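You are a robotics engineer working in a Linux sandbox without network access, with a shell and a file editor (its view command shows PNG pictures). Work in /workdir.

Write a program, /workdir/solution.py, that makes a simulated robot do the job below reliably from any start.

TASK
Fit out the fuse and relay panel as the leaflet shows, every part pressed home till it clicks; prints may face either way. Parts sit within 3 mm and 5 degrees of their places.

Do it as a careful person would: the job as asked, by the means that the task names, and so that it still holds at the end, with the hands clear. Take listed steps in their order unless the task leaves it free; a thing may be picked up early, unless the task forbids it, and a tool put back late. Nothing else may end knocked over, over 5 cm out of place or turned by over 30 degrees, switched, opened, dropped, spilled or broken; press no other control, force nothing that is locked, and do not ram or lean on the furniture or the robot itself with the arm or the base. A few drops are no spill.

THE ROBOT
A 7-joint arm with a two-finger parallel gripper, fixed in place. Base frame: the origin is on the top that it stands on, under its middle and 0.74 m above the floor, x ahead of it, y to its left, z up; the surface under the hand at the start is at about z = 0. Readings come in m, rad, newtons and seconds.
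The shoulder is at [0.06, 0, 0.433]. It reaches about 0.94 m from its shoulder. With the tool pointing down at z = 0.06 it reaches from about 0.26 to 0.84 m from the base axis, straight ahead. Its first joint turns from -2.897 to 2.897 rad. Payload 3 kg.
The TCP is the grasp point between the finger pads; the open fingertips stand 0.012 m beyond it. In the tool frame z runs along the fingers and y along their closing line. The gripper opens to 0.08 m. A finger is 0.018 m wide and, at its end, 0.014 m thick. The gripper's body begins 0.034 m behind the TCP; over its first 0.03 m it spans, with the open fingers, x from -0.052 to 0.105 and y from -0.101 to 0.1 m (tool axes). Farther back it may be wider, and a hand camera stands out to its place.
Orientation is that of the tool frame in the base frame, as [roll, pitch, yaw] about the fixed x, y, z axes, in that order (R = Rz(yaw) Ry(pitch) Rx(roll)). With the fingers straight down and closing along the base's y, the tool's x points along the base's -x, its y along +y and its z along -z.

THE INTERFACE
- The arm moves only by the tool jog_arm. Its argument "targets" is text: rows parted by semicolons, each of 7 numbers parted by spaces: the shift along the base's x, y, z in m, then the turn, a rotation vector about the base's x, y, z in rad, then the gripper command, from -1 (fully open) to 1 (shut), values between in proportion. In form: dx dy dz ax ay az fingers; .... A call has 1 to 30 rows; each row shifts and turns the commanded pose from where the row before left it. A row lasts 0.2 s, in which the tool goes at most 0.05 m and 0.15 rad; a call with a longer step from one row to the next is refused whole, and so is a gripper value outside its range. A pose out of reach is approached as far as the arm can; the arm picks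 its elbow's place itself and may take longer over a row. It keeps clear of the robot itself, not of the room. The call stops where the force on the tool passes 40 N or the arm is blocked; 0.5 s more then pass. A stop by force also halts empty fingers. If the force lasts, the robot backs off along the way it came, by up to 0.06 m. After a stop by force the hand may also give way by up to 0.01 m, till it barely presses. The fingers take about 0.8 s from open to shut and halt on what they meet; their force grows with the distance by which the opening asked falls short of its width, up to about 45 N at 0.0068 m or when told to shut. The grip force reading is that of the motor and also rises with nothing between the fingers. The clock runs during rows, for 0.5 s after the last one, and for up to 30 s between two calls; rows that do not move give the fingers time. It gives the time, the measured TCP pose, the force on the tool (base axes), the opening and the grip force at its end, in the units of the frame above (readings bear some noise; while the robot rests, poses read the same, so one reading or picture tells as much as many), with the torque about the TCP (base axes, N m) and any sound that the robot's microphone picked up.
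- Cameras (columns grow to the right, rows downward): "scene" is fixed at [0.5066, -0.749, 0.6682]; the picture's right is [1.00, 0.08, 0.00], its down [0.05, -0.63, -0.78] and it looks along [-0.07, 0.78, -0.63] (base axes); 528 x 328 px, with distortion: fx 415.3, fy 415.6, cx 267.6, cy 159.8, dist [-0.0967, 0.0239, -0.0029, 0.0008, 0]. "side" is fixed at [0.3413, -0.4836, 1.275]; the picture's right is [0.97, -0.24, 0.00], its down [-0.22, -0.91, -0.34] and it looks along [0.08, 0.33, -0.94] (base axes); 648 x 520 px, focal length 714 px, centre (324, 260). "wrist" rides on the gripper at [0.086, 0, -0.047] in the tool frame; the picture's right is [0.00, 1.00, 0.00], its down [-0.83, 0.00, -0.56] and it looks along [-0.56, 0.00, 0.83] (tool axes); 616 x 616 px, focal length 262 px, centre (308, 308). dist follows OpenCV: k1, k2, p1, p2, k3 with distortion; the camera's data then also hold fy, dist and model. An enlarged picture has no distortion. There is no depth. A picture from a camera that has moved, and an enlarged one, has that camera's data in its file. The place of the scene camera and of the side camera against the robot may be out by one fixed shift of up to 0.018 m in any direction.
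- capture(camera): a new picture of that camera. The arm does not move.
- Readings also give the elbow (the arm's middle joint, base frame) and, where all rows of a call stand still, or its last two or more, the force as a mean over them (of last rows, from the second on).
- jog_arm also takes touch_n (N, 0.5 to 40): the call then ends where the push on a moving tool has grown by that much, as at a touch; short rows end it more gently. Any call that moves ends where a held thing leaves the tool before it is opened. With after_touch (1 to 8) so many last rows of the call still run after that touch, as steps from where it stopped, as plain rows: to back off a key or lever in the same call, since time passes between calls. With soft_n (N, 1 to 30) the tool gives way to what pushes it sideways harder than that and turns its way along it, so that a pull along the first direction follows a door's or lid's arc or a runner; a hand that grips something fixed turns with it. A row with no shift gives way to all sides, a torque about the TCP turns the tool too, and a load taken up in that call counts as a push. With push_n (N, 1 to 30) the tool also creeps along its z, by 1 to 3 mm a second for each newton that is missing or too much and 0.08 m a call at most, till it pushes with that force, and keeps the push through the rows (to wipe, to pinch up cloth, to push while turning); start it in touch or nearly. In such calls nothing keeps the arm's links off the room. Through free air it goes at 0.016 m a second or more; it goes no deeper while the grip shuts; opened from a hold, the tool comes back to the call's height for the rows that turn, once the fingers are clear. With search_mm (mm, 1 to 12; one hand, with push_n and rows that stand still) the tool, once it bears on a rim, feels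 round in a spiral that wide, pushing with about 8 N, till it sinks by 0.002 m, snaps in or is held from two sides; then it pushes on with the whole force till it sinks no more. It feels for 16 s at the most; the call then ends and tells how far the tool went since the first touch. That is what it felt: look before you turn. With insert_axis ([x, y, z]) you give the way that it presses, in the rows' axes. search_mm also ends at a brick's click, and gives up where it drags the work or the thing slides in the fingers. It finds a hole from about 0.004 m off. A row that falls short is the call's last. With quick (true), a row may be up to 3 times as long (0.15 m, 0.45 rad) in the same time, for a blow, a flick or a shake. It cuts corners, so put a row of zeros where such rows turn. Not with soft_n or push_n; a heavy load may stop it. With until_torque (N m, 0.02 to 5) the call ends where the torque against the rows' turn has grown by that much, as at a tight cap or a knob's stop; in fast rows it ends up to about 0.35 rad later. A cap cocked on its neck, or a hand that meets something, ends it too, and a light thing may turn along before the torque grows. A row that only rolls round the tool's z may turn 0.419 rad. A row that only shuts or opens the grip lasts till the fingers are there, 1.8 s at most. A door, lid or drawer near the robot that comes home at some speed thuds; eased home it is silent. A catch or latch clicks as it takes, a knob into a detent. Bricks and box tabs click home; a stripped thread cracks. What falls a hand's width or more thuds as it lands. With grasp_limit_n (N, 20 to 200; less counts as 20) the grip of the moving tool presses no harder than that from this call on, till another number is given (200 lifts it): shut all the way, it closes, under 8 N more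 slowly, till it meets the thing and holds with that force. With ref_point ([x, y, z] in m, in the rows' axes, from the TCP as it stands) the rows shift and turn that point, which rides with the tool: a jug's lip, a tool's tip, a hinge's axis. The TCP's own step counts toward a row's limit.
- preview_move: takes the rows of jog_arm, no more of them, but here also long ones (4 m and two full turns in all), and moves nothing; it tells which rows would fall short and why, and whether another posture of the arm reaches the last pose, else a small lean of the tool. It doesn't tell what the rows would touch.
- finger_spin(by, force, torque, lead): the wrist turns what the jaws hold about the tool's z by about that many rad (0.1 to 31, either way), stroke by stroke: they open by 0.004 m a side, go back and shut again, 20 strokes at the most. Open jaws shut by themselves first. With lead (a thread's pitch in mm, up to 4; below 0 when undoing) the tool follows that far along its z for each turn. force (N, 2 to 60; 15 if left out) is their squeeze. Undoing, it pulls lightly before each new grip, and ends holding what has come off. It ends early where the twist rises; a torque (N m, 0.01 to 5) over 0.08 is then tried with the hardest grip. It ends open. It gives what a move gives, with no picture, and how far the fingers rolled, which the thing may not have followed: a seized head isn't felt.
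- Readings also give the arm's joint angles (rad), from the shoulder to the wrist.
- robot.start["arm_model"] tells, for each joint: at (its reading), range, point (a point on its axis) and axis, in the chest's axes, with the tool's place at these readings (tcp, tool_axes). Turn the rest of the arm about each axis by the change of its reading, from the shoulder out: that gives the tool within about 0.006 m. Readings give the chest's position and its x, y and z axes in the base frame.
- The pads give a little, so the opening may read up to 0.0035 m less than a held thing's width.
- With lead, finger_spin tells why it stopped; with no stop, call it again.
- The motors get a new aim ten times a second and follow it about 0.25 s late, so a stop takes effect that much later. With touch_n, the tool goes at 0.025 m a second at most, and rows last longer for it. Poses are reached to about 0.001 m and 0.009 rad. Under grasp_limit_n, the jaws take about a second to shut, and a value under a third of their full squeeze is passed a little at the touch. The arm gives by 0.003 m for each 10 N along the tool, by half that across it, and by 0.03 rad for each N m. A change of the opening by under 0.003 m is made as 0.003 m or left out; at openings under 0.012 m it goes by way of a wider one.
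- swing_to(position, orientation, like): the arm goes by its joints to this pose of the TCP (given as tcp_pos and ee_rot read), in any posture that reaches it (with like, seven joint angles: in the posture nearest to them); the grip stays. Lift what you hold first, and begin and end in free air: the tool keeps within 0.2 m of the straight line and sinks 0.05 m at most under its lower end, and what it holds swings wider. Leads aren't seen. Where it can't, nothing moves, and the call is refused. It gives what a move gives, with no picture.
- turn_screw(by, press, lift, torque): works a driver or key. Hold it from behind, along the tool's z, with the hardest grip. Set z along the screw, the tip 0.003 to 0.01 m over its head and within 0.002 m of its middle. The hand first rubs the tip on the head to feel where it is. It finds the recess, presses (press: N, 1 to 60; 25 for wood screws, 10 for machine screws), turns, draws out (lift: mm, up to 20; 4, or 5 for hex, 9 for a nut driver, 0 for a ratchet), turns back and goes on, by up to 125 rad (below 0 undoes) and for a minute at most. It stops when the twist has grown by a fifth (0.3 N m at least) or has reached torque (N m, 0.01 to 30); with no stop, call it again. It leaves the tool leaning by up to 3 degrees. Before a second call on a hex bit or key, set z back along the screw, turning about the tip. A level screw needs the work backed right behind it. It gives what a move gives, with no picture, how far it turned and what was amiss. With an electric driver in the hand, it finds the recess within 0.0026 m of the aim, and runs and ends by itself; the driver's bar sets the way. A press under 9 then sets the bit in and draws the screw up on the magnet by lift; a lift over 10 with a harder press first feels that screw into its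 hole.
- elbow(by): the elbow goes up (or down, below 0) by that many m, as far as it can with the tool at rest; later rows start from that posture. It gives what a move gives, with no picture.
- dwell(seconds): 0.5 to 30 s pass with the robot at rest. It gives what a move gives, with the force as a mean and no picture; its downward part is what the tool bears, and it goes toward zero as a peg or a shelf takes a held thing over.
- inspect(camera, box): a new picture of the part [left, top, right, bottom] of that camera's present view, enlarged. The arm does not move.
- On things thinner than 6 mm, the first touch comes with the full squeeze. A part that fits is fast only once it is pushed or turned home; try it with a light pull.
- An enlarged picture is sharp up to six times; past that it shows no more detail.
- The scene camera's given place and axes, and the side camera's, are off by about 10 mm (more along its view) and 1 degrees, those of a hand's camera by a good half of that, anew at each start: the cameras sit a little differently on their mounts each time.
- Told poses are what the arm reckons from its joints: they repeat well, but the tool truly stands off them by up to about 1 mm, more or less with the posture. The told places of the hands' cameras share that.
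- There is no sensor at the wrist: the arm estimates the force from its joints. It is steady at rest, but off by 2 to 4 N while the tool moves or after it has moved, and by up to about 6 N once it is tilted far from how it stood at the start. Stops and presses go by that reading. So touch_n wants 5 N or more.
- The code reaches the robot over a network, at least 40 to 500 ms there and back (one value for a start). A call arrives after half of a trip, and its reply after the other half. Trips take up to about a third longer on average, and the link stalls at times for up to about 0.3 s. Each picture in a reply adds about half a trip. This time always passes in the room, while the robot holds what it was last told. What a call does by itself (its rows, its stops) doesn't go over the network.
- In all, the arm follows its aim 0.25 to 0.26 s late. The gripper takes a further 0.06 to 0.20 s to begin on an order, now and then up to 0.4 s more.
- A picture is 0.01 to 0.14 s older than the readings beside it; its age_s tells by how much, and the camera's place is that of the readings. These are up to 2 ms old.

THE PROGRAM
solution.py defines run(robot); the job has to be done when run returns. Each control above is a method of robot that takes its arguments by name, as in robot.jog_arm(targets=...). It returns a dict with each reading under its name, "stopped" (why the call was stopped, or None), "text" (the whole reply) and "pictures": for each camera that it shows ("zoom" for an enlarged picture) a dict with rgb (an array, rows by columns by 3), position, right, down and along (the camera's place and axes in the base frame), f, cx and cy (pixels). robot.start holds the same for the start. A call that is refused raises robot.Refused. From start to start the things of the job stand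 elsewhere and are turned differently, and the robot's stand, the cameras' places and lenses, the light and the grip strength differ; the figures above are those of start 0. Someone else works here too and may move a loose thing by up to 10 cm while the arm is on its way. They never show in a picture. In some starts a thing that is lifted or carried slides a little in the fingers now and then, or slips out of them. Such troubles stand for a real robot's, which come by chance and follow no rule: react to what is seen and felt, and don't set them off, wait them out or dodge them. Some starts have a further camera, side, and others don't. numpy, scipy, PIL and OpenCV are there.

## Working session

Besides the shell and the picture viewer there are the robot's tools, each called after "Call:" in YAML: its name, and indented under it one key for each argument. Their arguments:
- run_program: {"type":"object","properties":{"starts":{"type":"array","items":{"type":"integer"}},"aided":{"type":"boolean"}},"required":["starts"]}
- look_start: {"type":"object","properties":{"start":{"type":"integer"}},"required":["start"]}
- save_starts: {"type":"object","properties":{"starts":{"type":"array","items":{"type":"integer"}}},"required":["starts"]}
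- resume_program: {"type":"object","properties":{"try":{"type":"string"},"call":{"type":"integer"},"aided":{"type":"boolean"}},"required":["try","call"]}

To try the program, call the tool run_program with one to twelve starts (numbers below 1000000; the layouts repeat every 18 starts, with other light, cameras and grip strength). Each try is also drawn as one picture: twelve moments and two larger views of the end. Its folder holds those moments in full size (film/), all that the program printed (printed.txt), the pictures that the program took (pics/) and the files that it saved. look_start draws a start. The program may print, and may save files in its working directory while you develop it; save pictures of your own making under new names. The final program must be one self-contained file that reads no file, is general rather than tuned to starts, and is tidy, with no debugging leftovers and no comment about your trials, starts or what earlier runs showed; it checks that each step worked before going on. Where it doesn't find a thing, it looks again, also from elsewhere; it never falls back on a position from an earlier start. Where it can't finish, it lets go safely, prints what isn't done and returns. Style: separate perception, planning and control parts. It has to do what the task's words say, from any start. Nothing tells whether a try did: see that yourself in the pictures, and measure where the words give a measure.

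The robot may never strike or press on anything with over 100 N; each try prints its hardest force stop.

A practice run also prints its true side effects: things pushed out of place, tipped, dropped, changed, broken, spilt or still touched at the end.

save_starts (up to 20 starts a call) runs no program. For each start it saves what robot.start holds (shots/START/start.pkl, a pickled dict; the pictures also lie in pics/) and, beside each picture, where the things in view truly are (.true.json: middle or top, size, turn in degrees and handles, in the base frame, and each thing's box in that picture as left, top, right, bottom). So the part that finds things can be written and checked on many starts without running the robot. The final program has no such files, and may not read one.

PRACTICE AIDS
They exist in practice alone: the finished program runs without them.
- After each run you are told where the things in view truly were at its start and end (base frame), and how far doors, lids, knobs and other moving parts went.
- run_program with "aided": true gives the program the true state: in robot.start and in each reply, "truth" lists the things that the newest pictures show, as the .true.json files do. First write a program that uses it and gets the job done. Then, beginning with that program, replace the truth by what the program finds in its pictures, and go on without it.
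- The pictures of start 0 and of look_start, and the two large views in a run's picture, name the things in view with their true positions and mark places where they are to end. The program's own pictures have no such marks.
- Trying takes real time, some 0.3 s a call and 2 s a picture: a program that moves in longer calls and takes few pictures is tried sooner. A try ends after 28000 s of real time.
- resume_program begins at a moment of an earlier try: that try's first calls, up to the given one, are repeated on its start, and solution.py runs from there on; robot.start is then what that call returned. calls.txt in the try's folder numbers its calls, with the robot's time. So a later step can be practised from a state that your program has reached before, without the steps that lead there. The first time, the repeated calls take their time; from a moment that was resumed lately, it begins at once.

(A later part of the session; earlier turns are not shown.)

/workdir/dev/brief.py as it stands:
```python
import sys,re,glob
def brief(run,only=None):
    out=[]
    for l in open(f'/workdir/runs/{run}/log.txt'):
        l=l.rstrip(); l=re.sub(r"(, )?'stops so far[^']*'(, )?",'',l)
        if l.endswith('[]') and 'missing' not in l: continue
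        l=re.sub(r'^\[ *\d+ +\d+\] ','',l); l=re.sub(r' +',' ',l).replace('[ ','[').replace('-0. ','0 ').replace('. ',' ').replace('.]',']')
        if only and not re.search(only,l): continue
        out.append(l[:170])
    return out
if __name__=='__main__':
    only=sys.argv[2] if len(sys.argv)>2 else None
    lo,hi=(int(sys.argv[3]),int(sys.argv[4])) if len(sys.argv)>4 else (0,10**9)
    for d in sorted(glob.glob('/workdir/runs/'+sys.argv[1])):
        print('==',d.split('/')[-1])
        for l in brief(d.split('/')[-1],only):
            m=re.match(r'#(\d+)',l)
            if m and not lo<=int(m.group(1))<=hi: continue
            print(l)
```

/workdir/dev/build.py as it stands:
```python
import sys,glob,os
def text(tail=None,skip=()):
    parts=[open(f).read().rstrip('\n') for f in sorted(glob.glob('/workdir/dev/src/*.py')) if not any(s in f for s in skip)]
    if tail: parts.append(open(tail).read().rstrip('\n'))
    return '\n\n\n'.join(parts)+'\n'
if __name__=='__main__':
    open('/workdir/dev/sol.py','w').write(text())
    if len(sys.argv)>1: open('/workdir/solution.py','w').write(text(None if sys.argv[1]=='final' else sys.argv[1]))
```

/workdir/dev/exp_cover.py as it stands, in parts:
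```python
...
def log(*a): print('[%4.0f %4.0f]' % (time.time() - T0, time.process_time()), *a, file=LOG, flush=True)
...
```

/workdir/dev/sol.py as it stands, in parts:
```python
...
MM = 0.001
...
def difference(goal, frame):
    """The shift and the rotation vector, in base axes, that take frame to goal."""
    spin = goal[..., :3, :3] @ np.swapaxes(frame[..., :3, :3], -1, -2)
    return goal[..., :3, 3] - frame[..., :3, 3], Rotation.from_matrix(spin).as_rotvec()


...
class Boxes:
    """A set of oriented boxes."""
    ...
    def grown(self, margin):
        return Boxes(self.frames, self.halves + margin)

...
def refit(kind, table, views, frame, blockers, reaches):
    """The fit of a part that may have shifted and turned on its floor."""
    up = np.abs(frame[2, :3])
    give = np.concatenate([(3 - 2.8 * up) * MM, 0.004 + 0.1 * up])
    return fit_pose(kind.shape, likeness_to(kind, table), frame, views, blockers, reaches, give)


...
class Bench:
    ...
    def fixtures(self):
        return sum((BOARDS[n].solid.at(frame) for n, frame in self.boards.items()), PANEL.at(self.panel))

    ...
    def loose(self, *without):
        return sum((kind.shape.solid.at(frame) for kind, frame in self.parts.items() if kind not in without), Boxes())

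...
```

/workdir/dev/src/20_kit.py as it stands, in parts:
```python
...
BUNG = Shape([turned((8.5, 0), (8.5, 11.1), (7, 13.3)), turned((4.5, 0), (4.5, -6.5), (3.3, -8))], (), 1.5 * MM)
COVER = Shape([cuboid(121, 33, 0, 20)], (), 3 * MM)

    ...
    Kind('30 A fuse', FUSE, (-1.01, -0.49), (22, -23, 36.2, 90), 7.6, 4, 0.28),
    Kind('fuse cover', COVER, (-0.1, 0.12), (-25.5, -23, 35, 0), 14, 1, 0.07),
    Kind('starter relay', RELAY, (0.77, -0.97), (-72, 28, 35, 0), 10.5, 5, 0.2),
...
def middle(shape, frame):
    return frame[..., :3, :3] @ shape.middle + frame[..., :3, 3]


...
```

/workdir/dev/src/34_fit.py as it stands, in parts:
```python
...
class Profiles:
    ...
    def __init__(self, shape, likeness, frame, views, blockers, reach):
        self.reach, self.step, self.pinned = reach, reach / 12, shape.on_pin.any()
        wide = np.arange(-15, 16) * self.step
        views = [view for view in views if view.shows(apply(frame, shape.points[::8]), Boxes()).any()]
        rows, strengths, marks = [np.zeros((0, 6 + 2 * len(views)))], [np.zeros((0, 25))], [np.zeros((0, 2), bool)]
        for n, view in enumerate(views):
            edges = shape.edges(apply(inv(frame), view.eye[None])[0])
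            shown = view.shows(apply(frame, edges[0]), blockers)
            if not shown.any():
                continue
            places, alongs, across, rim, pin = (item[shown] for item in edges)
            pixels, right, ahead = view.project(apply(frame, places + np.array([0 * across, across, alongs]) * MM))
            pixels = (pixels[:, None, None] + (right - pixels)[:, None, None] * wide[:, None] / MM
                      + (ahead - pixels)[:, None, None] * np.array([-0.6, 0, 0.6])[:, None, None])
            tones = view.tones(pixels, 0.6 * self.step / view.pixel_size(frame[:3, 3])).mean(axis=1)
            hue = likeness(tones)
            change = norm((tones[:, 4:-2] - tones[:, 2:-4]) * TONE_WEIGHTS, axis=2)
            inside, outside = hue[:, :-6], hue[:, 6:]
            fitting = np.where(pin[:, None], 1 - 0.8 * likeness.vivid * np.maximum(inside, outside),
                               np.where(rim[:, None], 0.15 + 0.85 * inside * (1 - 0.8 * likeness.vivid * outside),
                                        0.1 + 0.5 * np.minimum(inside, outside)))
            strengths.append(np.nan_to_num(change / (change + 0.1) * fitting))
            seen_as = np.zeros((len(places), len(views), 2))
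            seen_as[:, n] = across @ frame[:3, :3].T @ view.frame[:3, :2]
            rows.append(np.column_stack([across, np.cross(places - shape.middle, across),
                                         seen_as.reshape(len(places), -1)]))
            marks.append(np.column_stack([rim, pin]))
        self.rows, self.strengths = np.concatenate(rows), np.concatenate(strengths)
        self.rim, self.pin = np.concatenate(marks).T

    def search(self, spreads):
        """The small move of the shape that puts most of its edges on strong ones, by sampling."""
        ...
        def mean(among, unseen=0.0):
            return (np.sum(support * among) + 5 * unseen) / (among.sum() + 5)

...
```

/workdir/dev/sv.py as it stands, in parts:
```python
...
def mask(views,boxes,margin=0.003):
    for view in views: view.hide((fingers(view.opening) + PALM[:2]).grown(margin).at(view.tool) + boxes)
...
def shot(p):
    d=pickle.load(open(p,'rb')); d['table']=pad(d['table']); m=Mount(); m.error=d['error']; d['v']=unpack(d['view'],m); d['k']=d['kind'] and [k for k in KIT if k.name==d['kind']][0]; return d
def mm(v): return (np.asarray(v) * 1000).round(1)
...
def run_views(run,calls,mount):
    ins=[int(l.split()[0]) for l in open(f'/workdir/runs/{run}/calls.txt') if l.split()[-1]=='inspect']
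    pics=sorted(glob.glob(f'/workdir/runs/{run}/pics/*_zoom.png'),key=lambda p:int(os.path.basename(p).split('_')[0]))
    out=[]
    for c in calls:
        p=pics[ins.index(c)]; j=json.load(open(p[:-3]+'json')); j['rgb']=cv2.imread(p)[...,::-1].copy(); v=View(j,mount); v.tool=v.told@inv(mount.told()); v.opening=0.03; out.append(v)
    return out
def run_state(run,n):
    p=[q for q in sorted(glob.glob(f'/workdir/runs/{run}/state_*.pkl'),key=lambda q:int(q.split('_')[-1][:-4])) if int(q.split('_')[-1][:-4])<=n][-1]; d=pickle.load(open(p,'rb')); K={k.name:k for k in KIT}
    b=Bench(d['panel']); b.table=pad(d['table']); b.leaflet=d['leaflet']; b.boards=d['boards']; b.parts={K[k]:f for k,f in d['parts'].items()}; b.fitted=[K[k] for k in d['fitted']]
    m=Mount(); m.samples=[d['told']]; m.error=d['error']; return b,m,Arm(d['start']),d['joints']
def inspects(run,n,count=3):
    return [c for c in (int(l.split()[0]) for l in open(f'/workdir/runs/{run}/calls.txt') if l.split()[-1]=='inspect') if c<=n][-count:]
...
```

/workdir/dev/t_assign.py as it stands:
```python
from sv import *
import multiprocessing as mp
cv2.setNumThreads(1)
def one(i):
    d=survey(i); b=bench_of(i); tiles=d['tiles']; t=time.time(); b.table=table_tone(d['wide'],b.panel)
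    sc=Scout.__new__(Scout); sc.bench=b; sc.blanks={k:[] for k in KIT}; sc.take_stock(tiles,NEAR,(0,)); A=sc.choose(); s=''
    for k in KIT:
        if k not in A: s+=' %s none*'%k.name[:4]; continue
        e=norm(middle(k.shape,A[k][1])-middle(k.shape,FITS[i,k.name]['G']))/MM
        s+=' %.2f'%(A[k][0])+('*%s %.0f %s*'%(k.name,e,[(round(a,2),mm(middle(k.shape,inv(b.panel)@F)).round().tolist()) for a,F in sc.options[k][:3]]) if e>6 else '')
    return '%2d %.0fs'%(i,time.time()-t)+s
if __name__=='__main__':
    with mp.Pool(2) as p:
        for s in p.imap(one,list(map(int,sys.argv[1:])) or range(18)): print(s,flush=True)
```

```bash
cd /workdir/dev; export OMP_NUM_THREADS=1
cat > t_sight.py <<'EOF'
from sv import *
import re
chance=np.random.default_rng(0)
E=[]
for lp in sorted(glob.glob('/workdir/runs/02[6789]*/log.txt')):
    run=lp.split('/')[3]; last=None
    for l in open(lp):
        m=re.search(r'#(\d+) examine (.*?) (True|False)',l)
        if m: last=(int(m.group(1)),m.group(2))
        m=re.search(r'#(\d+) +sight',l)
        if m and last and last[1]=='fuse cover':
            n=int(m.group(1)); d=shot(f'/workdir/runs/{run}/shot_{last[0]:03d}_examine.pkl'); F=d['F'][1]
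            if d['truth'] is None or norm(middle(COVER,F)-d['truth']['centre'])>0.004: continue
            b,mo,_,_=run_state(run,n); k=d['k']
            v,=run_views(run,inspects(run,n,1),mo); v.opening=0.04; mask([v],Boxes(),MM)
            bl=(b.fixtures()+b.loose(k)).grown(-MM)
            s,seen=refit(k,b.table,[v],F,bl,(3*MM,1.5*MM,1.2*MM))
            sh,sp=difference(seen,F); e=F[:3,:3].T@sh
            E.append([*mm(e)[:2],np.degrees(sp[2]),s])
            if norm(e)>1.3*MM or s<0.08: print(run,n,np.round(E[-1],2))
E=np.array(E); print(len(E),'rms',np.sqrt((E**2).mean(0)),'min score',E[:,3].min())
EOF
python3 t_sight.py
cp src/34_fit.py /tmp/34.py
sed -i 's/0.15 + 0.85 \* inside \* (1 - 0.8 \* likeness.vivid \* outside)/0.15 + 0.85 * inside * (1 - 0.8 * (likeness.vivid or shape is COVER) * outside)/' src/34_fit.py; python3 build.py; python3 t_sight.py; python3 t_cov.py '02[6789]*'
sed -i 's/COVER = Shape/COVER = ClearBox/' src/20_kit.py;  python3 build.py; python3 t_sight.py; python3 t_cov.py '02[6789]*'
cp /tmp/34.py src/34_fit.py; python3 build.py; python3 t_sight.py
```

```text
026_start6 441 [-0.3  -1.6   0.03  0.11]
026_start6 488 [ 2.3  -0.5   0.05  0.2 ]
027_start65 429 [ 1.3   0.3  -0.05  0.23]
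028_start67 492 [1.3  0.8  0.05 0.2 ]
028_start70 638 [-2.   -0.8  -0.06  0.24]
029_start0 131 [ 1.6  -0.4  -0.08  0.13]
029_start11 73 [-3.5  -0.4   0.27  0.21]
39 rms [0.968 0.471 0.097 0.221] min score 0.1057095369877977
026_start6 441 [-0.2 -1.4 -0.   0.1]
026_start6 488 [ 2.2  -0.5  -0.01  0.19]
027_start65 429 [1.3  0.2  0.03 0.22]
028_start67 492 [1.3  0.7  0.09 0.2 ]
029_start11 73 [-3.2 -0.4  0.2  0.2]
39 rms [0.837 0.43  0.076 0.223] min score 0.09993140533136532
0 scores 0.12 0.14 0.16 0.16 0.17 0.17 0.18 0.18 0.20 0.20 0.21 0.21 0.21 0.21 0.21 0.22 0.22 0.22 0.22 0.22 0.23 0.23 0.23 0.25 0.25 0.25 0.27 0.28 0.29 0.29 0.29 0.31 0.31 0.35 0.38
   median err 0.95 bad [('start4', 450, 0.31, 2.3, 0, 0), ('start67', 488, 0.22, 1.9, 0, 0)]
90 scores 0.07 0.09 0.09 0.09 0.09 0.09
   median err 0.79 bad [('start10', 98, 0.07, 8.8, 90, 90)]
180 scores 0.15 0.16 0.17 0.19 0.20 0.22 0.22 0.22
   median err 0.82 bad []
false [('start70', 486, 0.2), ('start68', 1179, 0.04), ('start68', 1095, 0.03), ('start68', 1171, 0.03), ('start10', 1079, 0.03), ('start68', 1258, 0.03), ('start10', 371, 0.03), ('start10', 855, 0.03), ('start10', 356, 0.03), ('start68', 1271, 0.03), ('start68', 1117, 0.03), ('start68', 1075, 0.03)]
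026_start6 441 [-0.2  -1.5   0.16  0.11]
027_start65 429 [1.3  0.3  0.05 0.13]
39 rms [0.468 0.441 0.108 0.175] min score 0.08094377827635686
0 scores 0.12 0.14 0.15 0.15 0.15 0.15 0.15 0.16 0.16 0.16 0.16 0.17 0.17 0.17 0.17 0.17 0.18 0.18 0.18 0.18 0.20 0.20 0.21 0.21 0.21 0.21 0.21 0.22 0.24 0.24 0.24 0.25 0.26 0.26 0.28
   median err 0.93 bad [('start2', 408, 0.16, 0.8, 3, 0), ('start4', 450, 0.26, 2.3, 0, 0), ('start67', 488, 0.2, 2.0, 0, 0)]
90 scores 0.05 0.06 0.06 0.06 0.06 0.06
   median err 0.82 bad [('start10', 98, 0.05, 11.8, 90, 90)]
180 scores 0.13 0.13 0.15 0.17 0.19 0.19 0.21 0.22
   median err 0.88 bad []
false [('start70', 486, 0.13), ('start68', 1179, 0.03), ('start68', 1271, 0.02), ('start68', 1163, 0.02), ('start10', 855, 0.02), ('start68', 1171, 0.02), ('start10', 1079, 0.02), ('start10', 356, 0.02), ('start68', 1095, 0.02), ('start68', 1075, 0.02), ('start10', 1175, 0.02), ('start68', 1258, 0.02)]
026_start6 441 [-0.3  -1.4   0.22  0.13]
027_start65 429 [ 1.4   0.2  -0.05  0.16]
028_start67 492 [-1.3   0.7   0.19  0.15]
39 rms [0.573 0.442 0.106 0.196] min score 0.12900801637679554
```

```bash
cd /workdir/dev; export OMP_NUM_THREADS=1; sed -i 's/(-25.5, -23, 35, 0), 14, 1, 0.07)/(-25.5, -23, 35, 0), 14, 1, 0.055)/' src/20_kit.py; grep -n "COVER = \|fuse cover" src/20_kit.py; python3 build.py; time python3 t_assign.py
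```

```text
54:COVER = ClearBox([cuboid(121, 33, 0, 20)], (), 3 * MM)
65:    Kind('fuse cover', COVER, (-0.1, 0.12), (-25.5, -23, 35, 0), 14, 1, 0.055),
 0 26s 1.02 0.81 0.55 0.46 0.70 1.27 0.45 0.52 0.54 0.53 0.72 0.75 0.56
 1 25s 0.73 1.04 0.81 0.70 0.81 0.72 0.44 0.63 0.39 0.35 0.71 0.65 0.59
 2 27s 0.42 0.87 0.61 0.72 0.59 0.50 0.25 0.63 0.39 0.46 0.34 0.56 0.51
 3 24s 0.53 0.33 0.61 0.62 0.96 0.51 0.36 0.51 0.33 0.25 0.45 0.83 0.59
 4 24s 0.66 1.23 0.68 0.63 0.91 0.70 0.37 0.71 0.43 0.28 0.61 0.77 0.66
 5 25s 1.00 0.84 0.52 0.66 0.27 0.69 0.37 0.52 0.48 0.39 0.60 0.86*diode block 17 [(np.float64(0.86), [326.0, 143.0, 22.0]), (np.float64(0.79), [329.0, 146.0, 5.0]), (np.float64(0.4), [328.0, 146.0, 18.0])]* 0.50
 6 24s 1.10 1.23 0.81 0.56 0.62 0.68 0.40 0.64 0.43 0.30 0.80 0.95*diode block 15 [(np.float64(0.95), [257.0, -204.0, 21.0]), (np.float64(0.86), [257.0, -206.0, 6.0]), (np.float64(0.55), [257.0, -206.0, 8.0])]* 0.59
 7 23s 0.92 1.04 0.76 0.36 0.72 0.89 0.43 0.50 0.36 0.34 0.47 0.51 0.38
 8 23s 0.48 0.55 0.51 0.35 0.52 0.45 0.38 0.61 0.21 0.14*flasher unit 9 [(np.float64(0.14), [286.0, -20.0, 9.0]), (np.float64(0.13), [283.0, -17.0, 19.0]), (np.float64(0.12), [283.0, -17.0, 20.0])]* 0.39 0.52 0.27
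 9 24s 1.10 1.06 0.85 0.64 1.07 0.34*30 A fuse 8 [(np.float64(0.34), [-46.0, 71.0, 16.0]), (np.float64(0.33), [48.0, 73.0, 12.0]), (np.float64(0.25), [48.0, 80.0, 11.0])]* 0.37 0.66 0.50 0.25*flasher unit 7 [(np.float64(0.25), [271.0, 69.0, 10.0]), (np.float64(0.23), [270.0, 69.0, 11.0]), (np.float64(0.13), [265.0, 66.0, 12.0])]* 0.75 0.63 0.70
10 23s 0.98 1.11 0.40 0.55 0.56 0.39 0.35 0.40 0.57 0.37 0.45 0.70 0.64
11 23s 0.91 0.93 0.86 0.88 0.72 1.03 0.39 0.47 0.40 0.39 0.47 0.64 0.49
12 23s 0.91 0.96 0.49 0.52 1.05 0.73 0.45 0.62 0.45 0.38 0.58 1.07 0.67
13 23s 0.62 1.06 0.54 0.56 0.75 0.78 0.40 0.52 0.40 0.42 0.64 0.60 0.53
14 23s 0.99 1.25 1.15 0.57 1.01 1.03 0.49 0.79 0.41 0.38 0.98 1.03 0.84
15 23s 0.55 1.36 0.76 1.06 0.97 0.83 0.38 0.44 0.50 0.34 0.62 0.60 0.53
16 22s 0.55 0.58 0.41 0.66 0.49 1.12 0.38 0.68 0.46 0.38 0.58 0.58 0.61
17 24s 0.82 0.65 0.88 0.33 0.39 0.55 0.29 0.54 0.34 0.34 0.67 0.60 0.58
real	3m39.142s
user	7m9.447s
sys	0m1.535s
```

```bash
cd /workdir/dev; python3 build.py exp_cover.py
```

```text
(no output)
```

Call:
run_program:
  starts: [10,11,8]
  aided: true

```text
start 10: the program ran to its end; ended at 286 s after 190 calls; force stops 0; side effects: none; picture: runs/030_start10/film.png
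truly, at the start (base frame, m): five amp fuse middle [0.536, 0.254, 0.002], turned -152.0 degrees; ten amp fuse middle [0.393, 0.333, 0.01], turned -79.0 degrees; twenty amp fuse middle [0.246, 0.301, 0.01], turned -157.0 degrees; fifteen amp fuse middle [0.304, 0.372, 0.002], turned -147.0 degrees; seven and a half amp fuse middle [0.294, 0.316, 0.01], turned -37.0 degrees; thirty amp fuse middle [0.47, 0.4, 0.006], turned 88.0 degrees; starter relay middle [0.684, 0.285, 0.01], turned 38.0 degrees; lamp relay middle [0.82, 0.181, 0.018], turned -142.0 degrees; flasher unit middle [0.882, 0.161, 0.021], turned -36.0 degrees; ignition unit middle [0.464, 0.209, 0.011], turned 75.0 degrees; diode block middle [0.74, 0.384, 0.007], turned -111.0 degrees; test port bung middle [0.564, 0.444, 0.009], turned 75.0 degrees; fuse cover middle [0.59, 0.164, 0.01], turned -127.0 degrees; fuse parts board middle [0.318, 0.272, 0.009], turned 0.0 degrees
truly, at the end (base frame, m): five amp fuse middle [0.536, 0.254, 0.002], turned -152.0 degrees; ten amp fuse middle [0.393, 0.333, 0.01], turned -79.0 degrees; twenty amp fuse middle [0.246, 0.301, 0.01], turned -157.0 degrees; fifteen amp fuse middle [0.304, 0.372, 0.002], turned -147.0 degrees; seven and a half amp fuse middle [0.294, 0.316, 0.01], turned -37.0 degrees; thirty amp fuse middle [0.47, 0.4, 0.006], turned 88.0 degrees; starter relay middle [0.684, 0.285, 0.01], turned 38.0 degrees; lamp relay middle [0.82, 0.181, 0.018], turned -142.0 degrees; flasher unit middle [0.882, 0.161, 0.021], turned -36.0 degrees; ignition unit middle [0.464, 0.209, 0.011], turned 75.0 degrees; diode block middle [0.74, 0.384, 0.007], turned -111.0 degrees; test port bung middle [0.564, 0.444, 0.009], turned 75.0 degrees; fuse cover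 middle [0.525, 0.307, 0.044], turned 0.0 degrees; fuse parts board middle [0.318, 0.272, 0.009], turned 0.0 degrees; leaflet middle [0.55, 0.603, 0.133], turned 6.0 degrees; relay parts board middle [0.795, 0.211, 0.01], turned 5.0 degrees
Not fitted: 20 A fuse, 10 A fuse, 5 A fuse, 15 A fuse, 7.5 A fuse, 30 A fuse, starter relay, lamp relay, flasher unit, ignition unit, diode block, test port bung.

start 11: the program ran to its end; ended at 325 s after 199 calls; force stops 0; side effects: none; picture: runs/030_start11/film.png
truly, at the start (base frame, m): five amp fuse middle [0.593, 0.395, 0.002], turned -62.0 degrees; ten amp fuse middle [0.286, 0.174, 0.002], turned -103.0 degrees; twenty amp fuse middle [0.408, 0.386, 0.002], turned -16.0 degrees; fifteen amp fuse middle [0.158, 0.323, 0.01], turned -63.0 degrees; seven and a half amp fuse middle [0.583, 0.13, 0.002], turned 127.0 degrees; thirty amp fuse middle [0.547, 0.4, 0.002], turned -88.0 degrees; starter relay middle [0.607, 0.361, 0.012], turned 28.0 degrees; lamp relay middle [0.522, 0.136, 0.01], turned -37.0 degrees; flasher unit middle [0.818, 0.274, 0.013], turned 119.0 degrees; ignition unit middle [0.666, 0.119, 0.011], turned -124.0 degrees; diode block middle [0.668, 0.005, 0.007], turned -29.0 degrees; test port bung middle [0.683, 0.348, 0.009], turned 14.0 degrees; fuse cover middle [0.224, 0.403, 0.015], turned 153.0 degrees; relay parts board middle [0.712, 0.238, 0.01], turned 0.0 degrees; fuse parts board middle [0.232, 0.309, 0.009], turned -8.0 degrees
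truly, at the end (base frame, m): five amp fuse middle [0.593, 0.395, 0.002], turned -62.0 degrees; ten amp fuse middle [0.286, 0.174, 0.002], turned -103.0 degrees; twenty amp fuse middle [0.408, 0.386, 0.002], turned -16.0 degrees; fifteen amp fuse middle [0.158, 0.323, 0.01], turned -63.0 degrees; seven and a half amp fuse middle [0.583, 0.13, 0.002], turned 127.0 degrees; thirty amp fuse middle [0.547, 0.4, 0.002], turned -88.0 degrees; starter relay middle [0.607, 0.361, 0.012], turned 28.0 degrees; lamp relay middle [0.522, 0.136, 0.01], turned -37.0 degrees; flasher unit middle [0.818, 0.274, 0.013], turned 119.0 degrees; ignition unit middle [0.666, 0.119, 0.011], turned -124.0 degrees; diode block middle [0.668, 0.005, 0.007], turned -29.0 degrees; test port bung middle [0.683, 0.348, 0.009], turned 14.0 degrees; fuse cover middle [0.475, 0.257, 0.044], turned 0.0 degrees; leaflet middle [0.527, 0.552, 0.133], turned 5.0 degrees; relay parts board middle [0.712, 0.238, 0.01], turned 0.0 degrees; fuse parts board middle [0.232, 0.309, 0.009], turned -8.0 degrees
Not fitted: 20 A fuse, 10 A fuse, 5 A fuse, 15 A fuse, 7.5 A fuse, 30 A fuse, starter relay, lamp relay, flasher unit, ignition unit, diode block, test port bung.

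start 8: the program ran to its end; ended at 263 s after 159 calls; force stops 0; side effects: none; picture: runs/030_start8/film.png
truly, at the start (base frame, m): five amp fuse middle [0.248, -0.046, 0.002], turned 94.0 degrees; ten amp fuse middle [0.158, -0.337, 0.002], turned -160.0 degrees; twenty amp fuse middle [0.067, -0.267, 0.002], turned -65.0 degrees; fifteen amp fuse middle [0.129, -0.416, 0.002], turned -116.0 degrees; seven and a half amp fuse middle [0.37, -0.279, 0.002], turned -19.0 degrees; thirty amp fuse middle [0.116, -0.319, 0.002], turned 104.0 degrees; starter relay middle [0.371, -0.718, 0.01], turned -127.0 degrees; lamp relay middle [0.177, -0.541, 0.015], turned -172.0 degrees; flasher unit middle [0.258, -0.687, 0.017], turned -22.0 degrees; ignition unit middle [0.244, -0.794, 0.011], turned 80.0 degrees; diode block middle [0.168, -0.738, 0.007], turned 117.0 degrees; test port bung middle [0.169, -0.489, 0.009], turned 118.0 degrees; fuse cover middle [0.421, -0.137, 0.01], turned 118.0 degrees; leaflet middle [0.54, -0.449, 0.133], turned -90.0 degrees; fuse parts board middle [0.25, -0.16, 0.009], turned -90.0 degrees; relay parts board middle [0.145, -0.637, 0.01], turned -55.0 degrees
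truly, at the end (base frame, m): five amp fuse middle [0.248, -0.046, 0.002], turned 94.0 degrees; ten amp fuse middle [0.158, -0.337, 0.002], turned -160.0 degrees; twenty amp fuse middle [0.067, -0.267, 0.002], turned -65.0 degrees; fifteen amp fuse middle [0.129, -0.416, 0.002], turned -116.0 degrees; seven and a half amp fuse middle [0.37, -0.279, 0.002], turned -19.0 degrees; thirty amp fuse middle [0.116, -0.319, 0.002], turned 104.0 degrees; starter relay middle [0.371, -0.718, 0.01], turned -127.0 degrees; lamp relay middle [0.177, -0.541, 0.015], turned -172.0 degrees; flasher unit middle [0.258, -0.687, 0.017], turned -22.0 degrees; ignition unit middle [0.244, -0.794, 0.011], turned 80.0 degrees; diode block middle [0.168, -0.738, 0.007], turned 117.0 degrees; test port bung middle [0.169, -0.489, 0.009], turned 118.0 degrees; fuse cover middle [0.257, -0.374, 0.044], turned 90.0 degrees; fuse parts board middle [0.25, -0.16, 0.009], turned -90.0 degrees; leaflet middle [0.54, -0.449, 0.133], turned -90.0 degrees; relay parts board middle [0.145, -0.637, 0.01], turned -55.0 degrees
Not fitted: 20 A fuse, 10 A fuse, 5 A fuse, 15 A fuse, 7.5 A fuse, 30 A fuse, starter relay, lamp relay, flasher unit, ignition unit, diode block, test port bung.
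```

```bash
cd /workdir/dev; python3 brief.py '030*' 'examine|TROUBLE|spoil|DONE|enter|press'; python3 build.py tail.py
```

```text
== 030_start10
#73 examine fuse cover True 0.17 [40.2 -166 10 ] [0 0 1] err [-0.5 -0.9 -0.1] tilt 0/0
spoil True True
#105 examine fuse cover True 0.10 [-46.1 -191.4 16.5] [0 1 0] err [-0.7 -0.2 0.4] tilt 90/90
#138 examine fuse cover True 0.13 [-18.8 -152.6 10 ] [0 0 -1] err [-0.5 -0.5 -0.1] tilt 180/180
#170 examine fuse cover True 0.16 [-65.8 -225.8 10 ] [0 0 1] err [-0.6 -0.6 -0.1] tilt 0/0
#182 enter [0.3 0.5 -0.9] F6
#189 DONE fuse cover
#189 press -0.6 F16c
== 030_start11
#68 examine fuse cover True 0.21 [-276.3 123.8 15 ] [-0.05 0.16 0.99] err [-0.1 0.4 0.8] tilt 10/8
spoil True True
spoil True True
#114 examine fuse cover True 0.13 [-30.4 -219.1 16.5] [0 1 -0] err [0.7 0.2 1.3] tilt 90/90
#145 examine fuse cover True 0.18 [-71.9 -179.3 10 ] [0 0 -1] err [1.1 0.9 0.8] tilt 180/180
#178 examine fuse cover True 0.22 [-24.7 -196.4 10 ] [0 0 1] err [0.3 0.9 0.8] tilt 0/0
#191 enter [0.1 -0.2 -0.7] F7
#198 DONE fuse cover
#198 press -1.1 F14c
== 030_start8
#71 examine fuse cover True 0.17 [-262.8 140.4 10 ] [0 0 1] err [-0.7 0.2 -0.1] tilt 0/0
spoil False True
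#103 examine fuse cover True 0.15 [87.7 -248.5 10 ] [0 0 -1] err [-0.3 -0.7 -0.1] tilt 180/180
#137 examine fuse cover True 0.16 [10.6 -222.9 10 ] [0 0 1] err [0.3 -0.5 -0.1] tilt 0/0
#151 enter [0.4 1.1 -0.9] F7
#158 DONE fuse cover
#158 press 0.3 F19c
```

Call:
run_program:
  starts: [89,68,70,85,71,87]
  aided: true

```text
start 89: the program ran to its end; ended at 3354 s after 2452 calls; force stops 4, the hardest at 40 N; side effects: none; picture: runs/031_start89/film.png
truly, at the start (base frame, m): five amp fuse middle [0.083, 0.374, 0.002], turned -76.0 degrees; ten amp fuse middle [0.296, 0.171, 0.002], turned -166.0 degrees; twenty amp fuse middle [0.407, 0.401, 0.002], turned 114.0 degrees; fifteen amp fuse middle [0.249, 0.193, 0.002], turned -149.0 degrees; seven and a half amp fuse middle [0.298, 0.198, 0.002], turned 81.0 degrees; thirty amp fuse middle [-0.019, 0.257, 0.002], turned -8.0 degrees; starter relay middle [0.441, 0.203, 0.012], turned -32.0 degrees; lamp relay middle [0.728, 0.264, 0.01], turned -38.0 degrees; flasher unit middle [0.374, 0.175, 0.013], turned -59.0 degrees; ignition unit middle [0.57, 0.117, 0.011], turned -36.0 degrees; diode block middle [0.365, 0.012, 0.007], turned -83.0 degrees; test port bung middle [0.658, 0.142, 0.009], turned -31.0 degrees; fuse cover middle [0.206, 0.375, 0.014], turned 74.0 degrees; relay parts board middle [0.59, 0.25, 0.01], turned 0.0 degrees
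truly, at the end (base frame, m): five amp fuse middle [0.277, 0.257, 0.04], turned -180.0 degrees; ten amp fuse middle [0.296, 0.258, 0.039], turned -180.0 degrees; twenty amp fuse middle [0.315, 0.257, 0.04], turned -180.0 degrees; fifteen amp fuse middle [0.275, 0.104, 0.002], turned -33.0 degrees; seven and a half amp fuse middle [0.353, 0.258, 0.039], turned -180.0 degrees; thirty amp fuse middle [0.372, 0.258, 0.039], turned 0.0 degrees; starter relay middle [0.279, 0.308, 0.044], turned 0.0 degrees; lamp relay middle [0.316, 0.308, 0.044], turned 0.0 degrees; flasher unit middle [0.356, 0.308, 0.047], turned 0.0 degrees; ignition unit middle [0.409, 0.308, 0.051], turned -180.0 degrees; diode block middle [0.402, 0.26, 0.043], turned -180.0 degrees; test port bung middle [0.429, 0.26, 0.036], turned -11.0 degrees; fuse cover middle [0.206, 0.375, 0.014], turned 74.0 degrees; relay parts board middle [0.59, 0.25, 0.01], turned 0.0 degrees; leaflet middle [0.368, 0.56, 0.133], turned -1.0 degrees; fuse parts board middle [0.11, 0.25, 0.009], turned 0.0 degrees
The 15 A fuse is left out: the 15 A fuse was not found.
Not fitted: 15 A fuse, fuse cover.

start 68: the program ran to its end; ended at 1586 s after 755 calls; force stops 2, the hardest at 40 N; side effects: none; picture: runs/031_start68/film.png
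truly, at the start (base frame, m): five amp fuse middle [0.285, -0.185, 0.01], turned 16.0 degrees; ten amp fuse middle [0.221, -0.071, 0.01], turned -123.0 degrees; twenty amp fuse middle [0.397, -0.53, 0.002], turned 13.0 degrees; fifteen amp fuse middle [0.189, -0.398, 0.002], turned -89.0 degrees; seven and a half amp fuse middle [0.163, -0.432, 0.002], turned -175.0 degrees; thirty amp fuse middle [0.256, -0.262, 0.002], turned -83.0 degrees; starter relay middle [0.309, -0.632, 0.018], turned 167.0 degrees; lamp relay middle [0.327, -0.275, 0.014], turned -53.0 degrees; flasher unit middle [0.388, -0.591, 0.013], turned 149.0 degrees; ignition unit middle [0.132, -0.707, 0.011], turned -150.0 degrees; diode block middle [0.442, -0.645, 0.007], turned 112.0 degrees; test port bung middle [0.241, -0.699, 0.017], turned 4.0 degrees; fuse cover middle [0.131, -0.311, 0.01], turned 169.0 degrees; relay parts board middle [0.25, -0.64, 0.01], turned -90.0 degrees
truly, at the end (base frame, m): five amp fuse middle [0.257, -0.327, 0.04], turned 90.0 degrees; ten amp fuse middle [0.257, -0.346, 0.04], turned 90.0 degrees; twenty amp fuse middle [0.257, -0.365, 0.04], turned 90.0 degrees; fifteen amp fuse middle [0.257, -0.384, 0.04], turned -90.0 degrees; seven and a half amp fuse middle [0.258, -0.403, 0.04], turned -90.0 degrees; thirty amp fuse middle [0.258, -0.422, 0.04], turned -90.0 degrees; starter relay middle [0.308, -0.328, 0.044], turned 90.0 degrees; lamp relay middle [0.308, -0.366, 0.044], turned 90.0 degrees; flasher unit middle [0.308, -0.406, 0.047], turned -91.0 degrees; ignition unit middle [0.308, -0.459, 0.051], turned 90.0 degrees; diode block middle [0.26, -0.452, 0.043], turned 91.0 degrees; test port bung middle [0.26, -0.479, 0.037], turned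 -109.0 degrees; fuse cover middle [0.257, -0.374, 0.044], turned 90.0 degrees; relay parts board middle [0.25, -0.64, 0.01], turned -90.0 degrees; leaflet middle [0.553, -0.374, 0.133], turned -86.0 degrees; fuse parts board middle [0.214, -0.137, 0.009], turned -66.0 degrees
Every part is pressed home.

start 70: the program ran to its end; ended at 2098 s after 1170 calls; force stops 4, the hardest at 40 N; side effects: none; picture: runs/031_start70/film.png
truly, at the start (base frame, m): five amp fuse middle [0.437, 0.051, 0.002], turned -26.0 degrees; ten amp fuse middle [0.309, 0.111, 0.002], turned -158.0 degrees; twenty amp fuse middle [0.574, 0.033, 0.002], turned -20.0 degrees; fifteen amp fuse middle [0.286, 0.21, 0.01], turned -2.0 degrees; seven and a half amp fuse middle [0.203, 0.155, 0.002], turned 110.0 degrees; thirty amp fuse middle [0.264, 0.295, 0.01], turned -132.0 degrees; starter relay middle [0.781, 0.273, 0.01], turned -107.0 degrees; lamp relay middle [0.872, 0.199, 0.01], turned 87.0 degrees; flasher unit middle [0.864, 0.247, 0.013], turned 6.0 degrees; ignition unit middle [0.647, 0.278, 0.011], turned 139.0 degrees; diode block middle [0.645, -0.007, 0.007], turned -86.0 degrees; test port bung middle [0.493, 0.019, 0.009], turned 14.0 degrees; fuse cover middle [0.218, 0.391, 0.015], turned 69.0 degrees; leaflet middle [0.634, 0.445, 0.133], turned 0.0 degrees; fuse parts board middle [0.252, 0.266, 0.009], turned -6.0 degrees
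truly, at the end (base frame, m): five amp fuse middle [0.427, 0.158, 0.039], turned 180.0 degrees; ten amp fuse middle [0.446, 0.157, 0.04], turned 180.0 degrees; twenty amp fuse middle [0.552, -0.017, 0.002], turned 40.0 degrees; fifteen amp fuse middle [0.484, 0.158, 0.04], turned 0.0 degrees; seven and a half amp fuse middle [0.503, 0.158, 0.04], turned 0.0 degrees; thirty amp fuse middle [0.522, 0.158, 0.039], turned 0.0 degrees; starter relay middle [0.429, 0.208, 0.044], turned -180.0 degrees; lamp relay middle [0.467, 0.208, 0.044], turned -180.0 degrees; flasher unit middle [0.506, 0.208, 0.047], turned -1.0 degrees; ignition unit middle [0.559, 0.208, 0.051], turned -179.0 degrees; diode block middle [0.552, 0.16, 0.043], turned -180.0 degrees; test port bung middle [0.579, 0.16, 0.037], turned -65.0 degrees; fuse cover middle [0.218, 0.391, 0.015], turned 69.0 degrees; relay parts board middle [0.74, 0.15, 0.01], turned 0.0 degrees; leaflet middle [0.634, 0.445, 0.133], turned 0.0 degrees; fuse parts board middle [0.253, 0.266, 0.009], turned -6.0 degrees
The 20 A fuse is left out: there is no clear way.
Not fitted: 20 A fuse, fuse cover.

start 85: the program ran to its end; ended at 1366 s after 905 calls; force stops 1, the hardest at 40 N; side effects: none; picture: runs/031_start85/film.png
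truly, at the start (base frame, m): five amp fuse middle [0.279, 0.217, 0.002], turned 81.0 degrees; ten amp fuse middle [0.313, 0.164, 0.002], turned -161.0 degrees; twenty amp fuse middle [0.393, 0.149, 0.002], turned -112.0 degrees; fifteen amp fuse middle [0.334, 0.215, 0.002], turned -32.0 degrees; seven and a half amp fuse middle [0.112, 0.523, 0.002], turned 96.0 degrees; thirty amp fuse middle [0.425, 0.225, 0.002], turned -40.0 degrees; starter relay middle [0.758, 0.376, 0.014], turned -159.0 degrees; lamp relay middle [0.731, 0.181, 0.01], turned -139.0 degrees; flasher unit middle [0.639, 0.159, 0.013], turned 14.0 degrees; ignition unit middle [0.576, 0.445, 0.015], turned 51.0 degrees; diode block middle [0.527, 0.323, 0.007], turned 42.0 degrees; test port bung middle [0.456, 0.156, 0.009], turned 9.0 degrees; fuse cover middle [0.341, 0.456, 0.01], turned 29.0 degrees; fuse parts board middle [0.16, 0.3, 0.009], turned 0.0 degrees; leaflet middle [0.399, 0.614, 0.133], turned 1.0 degrees
truly, at the end (base frame, m): five amp fuse middle [0.327, 0.308, 0.039], turned 180.0 degrees; ten amp fuse middle [0.346, 0.306, 0.04], turned 180.0 degrees; twenty amp fuse middle [0.365, 0.306, 0.039], turned 180.0 degrees; fifteen amp fuse middle [0.384, 0.307, 0.04], turned 0.0 degrees; seven and a half amp fuse middle [0.403, 0.306, 0.04], turned 0.0 degrees; thirty amp fuse middle [0.422, 0.307, 0.04], turned 0.0 degrees; starter relay middle [0.328, 0.358, 0.044], turned 180.0 degrees; lamp relay middle [0.367, 0.358, 0.044], turned 0.0 degrees; flasher unit middle [0.406, 0.358, 0.047], turned 0.0 degrees; ignition unit middle [0.459, 0.358, 0.051], turned -180.0 degrees; diode block middle [0.452, 0.31, 0.043], turned -180.0 degrees; test port bung middle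 [0.479, 0.31, 0.036], turned -153.0 degrees; fuse cover middle [0.375, 0.307, 0.044], turned -180.0 degrees; relay parts board middle [0.661, 0.364, 0.01], turned 12.0 degrees; leaflet middle [0.399, 0.614, 0.133], turned 1.0 degrees; fuse parts board middle [0.16, 0.3, 0.009], turned 0.0 degrees
Every part is pressed home.

start 71: the program ran to its end; ended at 1508 s after 922 calls; force stops 1, the hardest at 40 N; side effects: none; picture: runs/031_start71/film.png
truly, at the start (base frame, m): five amp fuse middle [0.083, 0.374, 0.002], turned -76.0 degrees; ten amp fuse middle [0.296, 0.171, 0.002], turned -166.0 degrees; twenty amp fuse middle [0.407, 0.401, 0.002], turned 114.0 degrees; fifteen amp fuse middle [0.249, 0.193, 0.002], turned -149.0 degrees; seven and a half amp fuse middle [0.298, 0.198, 0.002], turned 81.0 degrees; thirty amp fuse middle [-0.019, 0.257, 0.002], turned -8.0 degrees; starter relay middle [0.441, 0.203, 0.012], turned -32.0 degrees; lamp relay middle [0.728, 0.264, 0.01], turned -38.0 degrees; flasher unit middle [0.374, 0.175, 0.013], turned -59.0 degrees; ignition unit middle [0.57, 0.117, 0.011], turned -36.0 degrees; diode block middle [0.365, 0.012, 0.007], turned -83.0 degrees; test port bung middle [0.658, 0.142, 0.009], turned -31.0 degrees; fuse cover middle [0.206, 0.375, 0.014], turned 74.0 degrees; leaflet middle [0.368, 0.56, 0.133], turned -1.0 degrees; fuse parts board middle [0.11, 0.25, 0.009], turned 0.0 degrees; relay parts board middle [0.59, 0.25, 0.01], turned 0.0 degrees
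truly, at the end (base frame, m): five amp fuse middle [0.277, 0.258, 0.04], turned 180.0 degrees; ten amp fuse middle [0.296, 0.257, 0.04], turned -180.0 degrees; twenty amp fuse middle [0.315, 0.257, 0.04], turned -180.0 degrees; fifteen amp fuse middle [0.334, 0.257, 0.04], turned 0.0 degrees; seven and a half amp fuse middle [0.353, 0.257, 0.04], turned 180.0 degrees; thirty amp fuse middle [0.372, 0.257, 0.04], turned 0.0 degrees; starter relay middle [0.278, 0.308, 0.044], turned 179.0 degrees; lamp relay middle [0.317, 0.308, 0.044], turned 0.0 degrees; flasher unit middle [0.356, 0.308, 0.047], turned -1.0 degrees; ignition unit middle [0.409, 0.308, 0.051], turned -180.0 degrees; diode block middle [0.402, 0.26, 0.043], turned -178.0 degrees; test port bung middle [0.429, 0.26, 0.036], turned 11.0 degrees; fuse cover middle [0.325, 0.257, 0.044], turned 0.0 degrees; relay parts board middle [0.59, 0.25, 0.01], turned 0.0 degrees; leaflet middle [0.368, 0.56, 0.133], turned -1.0 degrees; fuse parts board middle [0.11, 0.25, 0.009], turned 0.0 degrees
Every part is pressed home.

start 87: the program ran to its end; ended at 1227 s after 748 calls; force stops 1, the hardest at 40 N; side effects: none; picture: runs/031_start87/film.png
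truly, at the start (base frame, m): five amp fuse middle [0.632, 0.588, 0.01], turned -161.0 degrees; ten amp fuse middle [0.789, 0.365, 0.002], turned -70.0 degrees; twenty amp fuse middle [0.322, 0.332, 0.002], turned -103.0 degrees; fifteen amp fuse middle [0.7, 0.394, 0.002], turned 169.0 degrees; seven and a half amp fuse middle [0.373, 0.407, 0.002], turned 2.0 degrees; thirty amp fuse middle [0.634, 0.455, 0.002], turned -170.0 degrees; starter relay middle [0.439, 0.166, 0.015], turned -16.0 degrees; lamp relay middle [0.407, 0.128, 0.01], turned 18.0 degrees; flasher unit middle [0.306, 0.124, 0.018], turned -47.0 degrees; ignition unit middle [0.225, 0.28, 0.016], turned -45.0 degrees; diode block middle [0.375, 0.32, 0.007], turned -159.0 degrees; test port bung middle [0.591, 0.271, 0.008], turned 49.0 degrees; fuse cover middle [0.58, 0.516, 0.018], turned -156.0 degrees; leaflet middle [0.624, 0.032, 0.133], turned -133.0 degrees; relay parts board middle [0.24, 0.176, 0.01], turned -137.0 degrees
truly, at the end (base frame, m): five amp fuse middle [0.516, 0.365, 0.04], turned 45.0 degrees; ten amp fuse middle [0.503, 0.351, 0.04], turned 45.0 degrees; twenty amp fuse middle [0.49, 0.338, 0.04], turned 45.0 degrees; fifteen amp fuse middle [0.476, 0.324, 0.04], turned -135.0 degrees; seven and a half amp fuse middle [0.462, 0.311, 0.04], turned -135.0 degrees; thirty amp fuse middle [0.449, 0.298, 0.04], turned -135.0 degrees; starter relay middle [0.552, 0.328, 0.044], turned -135.0 degrees; lamp relay middle [0.525, 0.302, 0.044], turned -135.0 degrees; flasher unit middle [0.496, 0.273, 0.047], turned 45.0 degrees; ignition unit middle [0.459, 0.235, 0.051], turned -135.0 degrees; diode block middle [0.43, 0.274, 0.043], turned -135.0 degrees; test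 port bung middle [0.411, 0.255, 0.037], turned -154.0 degrees; fuse cover middle [0.483, 0.331, 0.044], turned -135.0 degrees; relay parts board middle [0.24, 0.176, 0.01], turned -137.0 degrees; leaflet middle [0.624, 0.032, 0.133], turned -133.0 degrees; fuse parts board middle [0.561, 0.557, 0.009], turned -156.0 degrees
Every part is pressed home.
```

```bash
cd /workdir/dev; python3 brief.py '031_start89' '.' 0 700 | cut -c1-170 | head -150
```

```text
== 031_start89
#57 stock 2 missing [] off []
#57 surveyed [-5 0.5 -7.6 -0.4 0.2 -0.4]
#64 examine 20 A fuse True 0.56 [58.6 117.1 2.3] [0 1 0.04] err [0 -1 0.5] tilt 88/87
#64 take 20 A fuse move cost 1.9 lean 0->0 closing [-1 0 -0] [0 10.5 5.4]
#70 sight 0.81 [0.5 0.6 0 ] -0.1
#71 down -0.2 [-0.4 -0.8 0.8 -0.1 0.1 -0.1]
#73 took 18.4 of 19.1
#78 set down [150 -200 2.3]
#86 examine 20 A fuse True 0.69 [151.1 -199.5 2.3] [0 1 0.04] err [-0.5 0.6 0.5] tilt 88/87
#86 take 20 A fuse FIT cost 3.2 lean 47->41 closing [1 0 0] [0 13 13.1]
#91 sight 0.86 [-0.2 -0.3 0 ] -0.1
#92 down 0.1 [-0.6 0.3 1 -0.1 0 -0.1]
#94 took 18.4 of 19.1
#99 panel [0 -0.7 0 0 0 -0.1]
#101 held False [0 -0.7 0.1] [-9.5 -0.1 0.1] err [-1.8 -0.4 0.7] tilt 0/5
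#103 jog_arm ['the tool went since the first touch: [-0.0014, -0.0002, -0.0048]', 'stopped in row 1: the force on the tool passed its limit at 40 N (the readings are from
#104 enter ![-0.3 -0.2 4 ] F4 S[-1.5 -0.5 -0.9] F2 [-1.6 -0.4 -0.9] F12
#112 DONE 20 A fuse
#112 press 0.1 F20c
#121 examine 10 A fuse True 0.85 [-50.9 -107.9 2.3] [0 1 0.04] err [0.1 0.1 0.5] tilt 88/87
#121 take 10 A fuse move cost 4.1 lean 0->2 closing [0 0 1] [0.4 11.1 3 ]
#126 sight 0.74 [-0.2 -0.7 0 ] -0.7
#127 down -0.2 [-0.4 0.4 1.4 0 0 -0.3]
#129 took 18.4 of 19.1
#130 REFUSED swing_to [0.29 0.41 -0.08 2.53 -0.05 0.2 -3.12] it found no way there; nothing moved
#136 set down [150 -200 2.3]
#143 examine 10 A fuse True 0.82 [151.5 -198.9 2.3] [0 1 0.04] err [0 0.3 0.5] tilt 88/87
#143 take 10 A fuse FIT cost 3.2 lean 47->41 closing [1 0 -0] [0 13 13.1]
#148 sight 0.87 [0.1 -0.1 0 ] -0.0
#149 down 0.1 [-1.1 0.6 0.5 0 0.2 0 ]
#151 took 18.4 of 19.1
#156 panel [0 -0.5 0.2 0 -0.1 0 ]
#158 held False [0.2 0.1 0.2] [5.3 0 -0.1] err [-0.2 -0.6 0.4] tilt 0/2
#159 enter [-0.5 -0.1 0.1] F14
#167 DONE 10 A fuse
#167 press -0.2 F20c
#175 examine 5 A fuse True 0.74 [-267.3 97.2 2.3] [0 1 0.04] err [0.4 -0.5 0.5] tilt 88/87
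#175 take 5 A fuse move cost 1.9 lean 0->0 closing [1 0 0] [0 10.4 6.9]
#179 sight 0.63 [0.2 -0.1 0 ] 0.2
#180 down -0.4 [-0.7 0.2 0.8 0 0.1 -0.1]
#182 took 18.4 of 19.1
#188 set down [150 -200 2.3]
#197 examine 5 A fuse True 0.65 [151.7 -198.4 2.3] [0 1 0.04] err [-0.4 0.5 0.5] tilt 88/87
#197 take 5 A fuse FIT cost 3.0 lean 50->38 closing [1 0 0] [0 12.9 11.5]
#202 sight 0.71 [-0.4 0 0 ] 0.3
#203 down -0.0 [-0.9 0.6 0.7 -0.1 -0.3 0.2]
#205 took 18.4 of 19.1
#210 panel [-0.1 -0.9 0.2 -0.1 0 -0.1]
#212 held False [0 0.3 -1.3] [-10.1 0 0.1] err [-1.5 0.2 2.1] tilt 0/3
#214 jog_arm ['the tool went since the first touch: [-0.0041, -0.0007, -0.0073]']
#215 enter ![-0.2 0.4 5 ] F1 S[-4.3 -0.3 -2.4] F13c [-4 0.2 -3 ] F16c
#222 DONE 5 A fuse
#222 press 0.0 F17c
#229 examine 15 A fuse True 0.58 [-98 -84.9 2.3] [0 1 0.04] err [0.4 0.1 0.5] tilt 88/87
#229 take 15 A fuse move cost 3.4 lean 0->0 closing [-1 0 -0] [0 10.9 -4.6]
#234 sight 0.59 [-0.9 0.1 0 ] -0.2
#235 down 0.0 [-0.1 0.5 0.8 0.1 0 -0.2]
#237 took 17.3 of 19.1
#238 REFUSED swing_to [0.2 0.41 0 2.52 0 0.21 -1.12] it found no way there; nothing moved
#244 set down [150 -200 2.3]
#252 examine 15 A fuse True 0.61 [150.6 -199.6 2.3] [0 1 0.04] err [-0.3 -0.4 0.5] tilt 88/87
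#252 take 15 A fuse FIT cost 3.1 lean 52->36 closing [1 0 -0] [0 12.7 13 ]
#257 sight 0.81 [-0.2 -0.1 0 ] 0.1
#258 down 0.2 [-1.1 0.3 0.5 0.1 -0.1 0 ]
#260 took 18.4 of 19.1
#265 panel [-0.1 0.8 0.3 0 0 -0.1]
#267 held True [0 0.6 -2.3] [2.2 0 -0.1] err [-0.5 0.7 2.4] tilt 0/2
#268 start TROUBLE the 15 A fuse slid in the fingers
#273 swing_to ['heard: thud', 'stopped: the held thing left the tool; the commanded pose is now the measured one']
#273 travel TROUBLE a swing was stopped
#284 examine 15 A fuse False 0.06 [150.4 -199.7 2.3] [0 1 0.04] err [-55.5 -12.5 -21.5] tilt 88/86
#321 stock 2 missing [] off ['15 A fuse']
#329 examine 15 A fuse False 0.12 [100 -41.6 12.7] [-0.04 0.21 -0.98] err [-107.6 142.8 -7.9] tilt 168/86
#344 examine 15 A fuse False 0.18 [105.3 -29.4 8 ] [0.09 -0.08 0.99] err [-101.9 154.3 -19 ] tilt 7/86
#384 stock 2 missing ['15 A fuse'] off []
#417 travel TROUBLE there is no clear way
#457 stock 2 missing ['15 A fuse'] off []
#494 stock 2 missing [] off ['ignition unit', 'diode block', '15 A fuse']
#500 examine 15 A fuse True 0.45 [235.2 -159.7 18.2] [-0.34 -0.51 0.79] err [26.6 23.7 -8.1] tilt 38/86
#506 examine ignition unit True 0.54 [217.1 -166.4 11 ] [0 1 -0] err [0 0.4 0.3] tilt 90/90
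#506 take ignition unit move cost 0.7 lean 0->0 closing [-1 0 -0] [0 4 20]
#510 sight 0.56 [0.1 -0.2 0 ] 0.0
#511 down 0.0 [-0.2 0.3 -1 0 0.2 -0.1]
#513 took 45.6 of 46.0
#518 set down [150 -160 11]
#525 examine 15 A fuse False 0.03 [235.2 -159.7 18.2] [-0.34 -0.51 0.79] err [76.6 19.7 -8.1] tilt 38/86
#565 stock 2 missing [] off ['15 A fuse']
#580 examine 15 A fuse False 0.23 [107.4 -29.6 5.6] [0.01 0.09 -1 ] err [-49.9 150.4 -14.9] tilt 175/86
#620 stock 2 missing [] off ['15 A fuse']
#636 examine 15 A fuse True 0.40 [133.1 -156.7 17.3] [0 0.55 0.83] err [-22 23.6 -9.1] tilt 34/86
#646 examine ignition unit True 0.48 [151.3 -160.2 11 ] [0 1 0] err [-0.2 0.3 0.3] tilt 90/90
#646 take ignition unit move cost 1.0 lean 0->0 closing [-1 0 -0] [0 4 35]
#651 sight 0.54 [-0.1 1 0 ] -0.1
#652 down 0.0 [0.3 -0.2 -0.7 0 0 -0.2]
#654 took 45.6 of 46.0
#659 set down [200 -200 11]
#667 examine 15 A fuse False 0.02 [133.1 -156.7 17.3] [0 0.55 0.83] err [-55 60.6 -9.1] tilt 34/86
end 2452 643240
```

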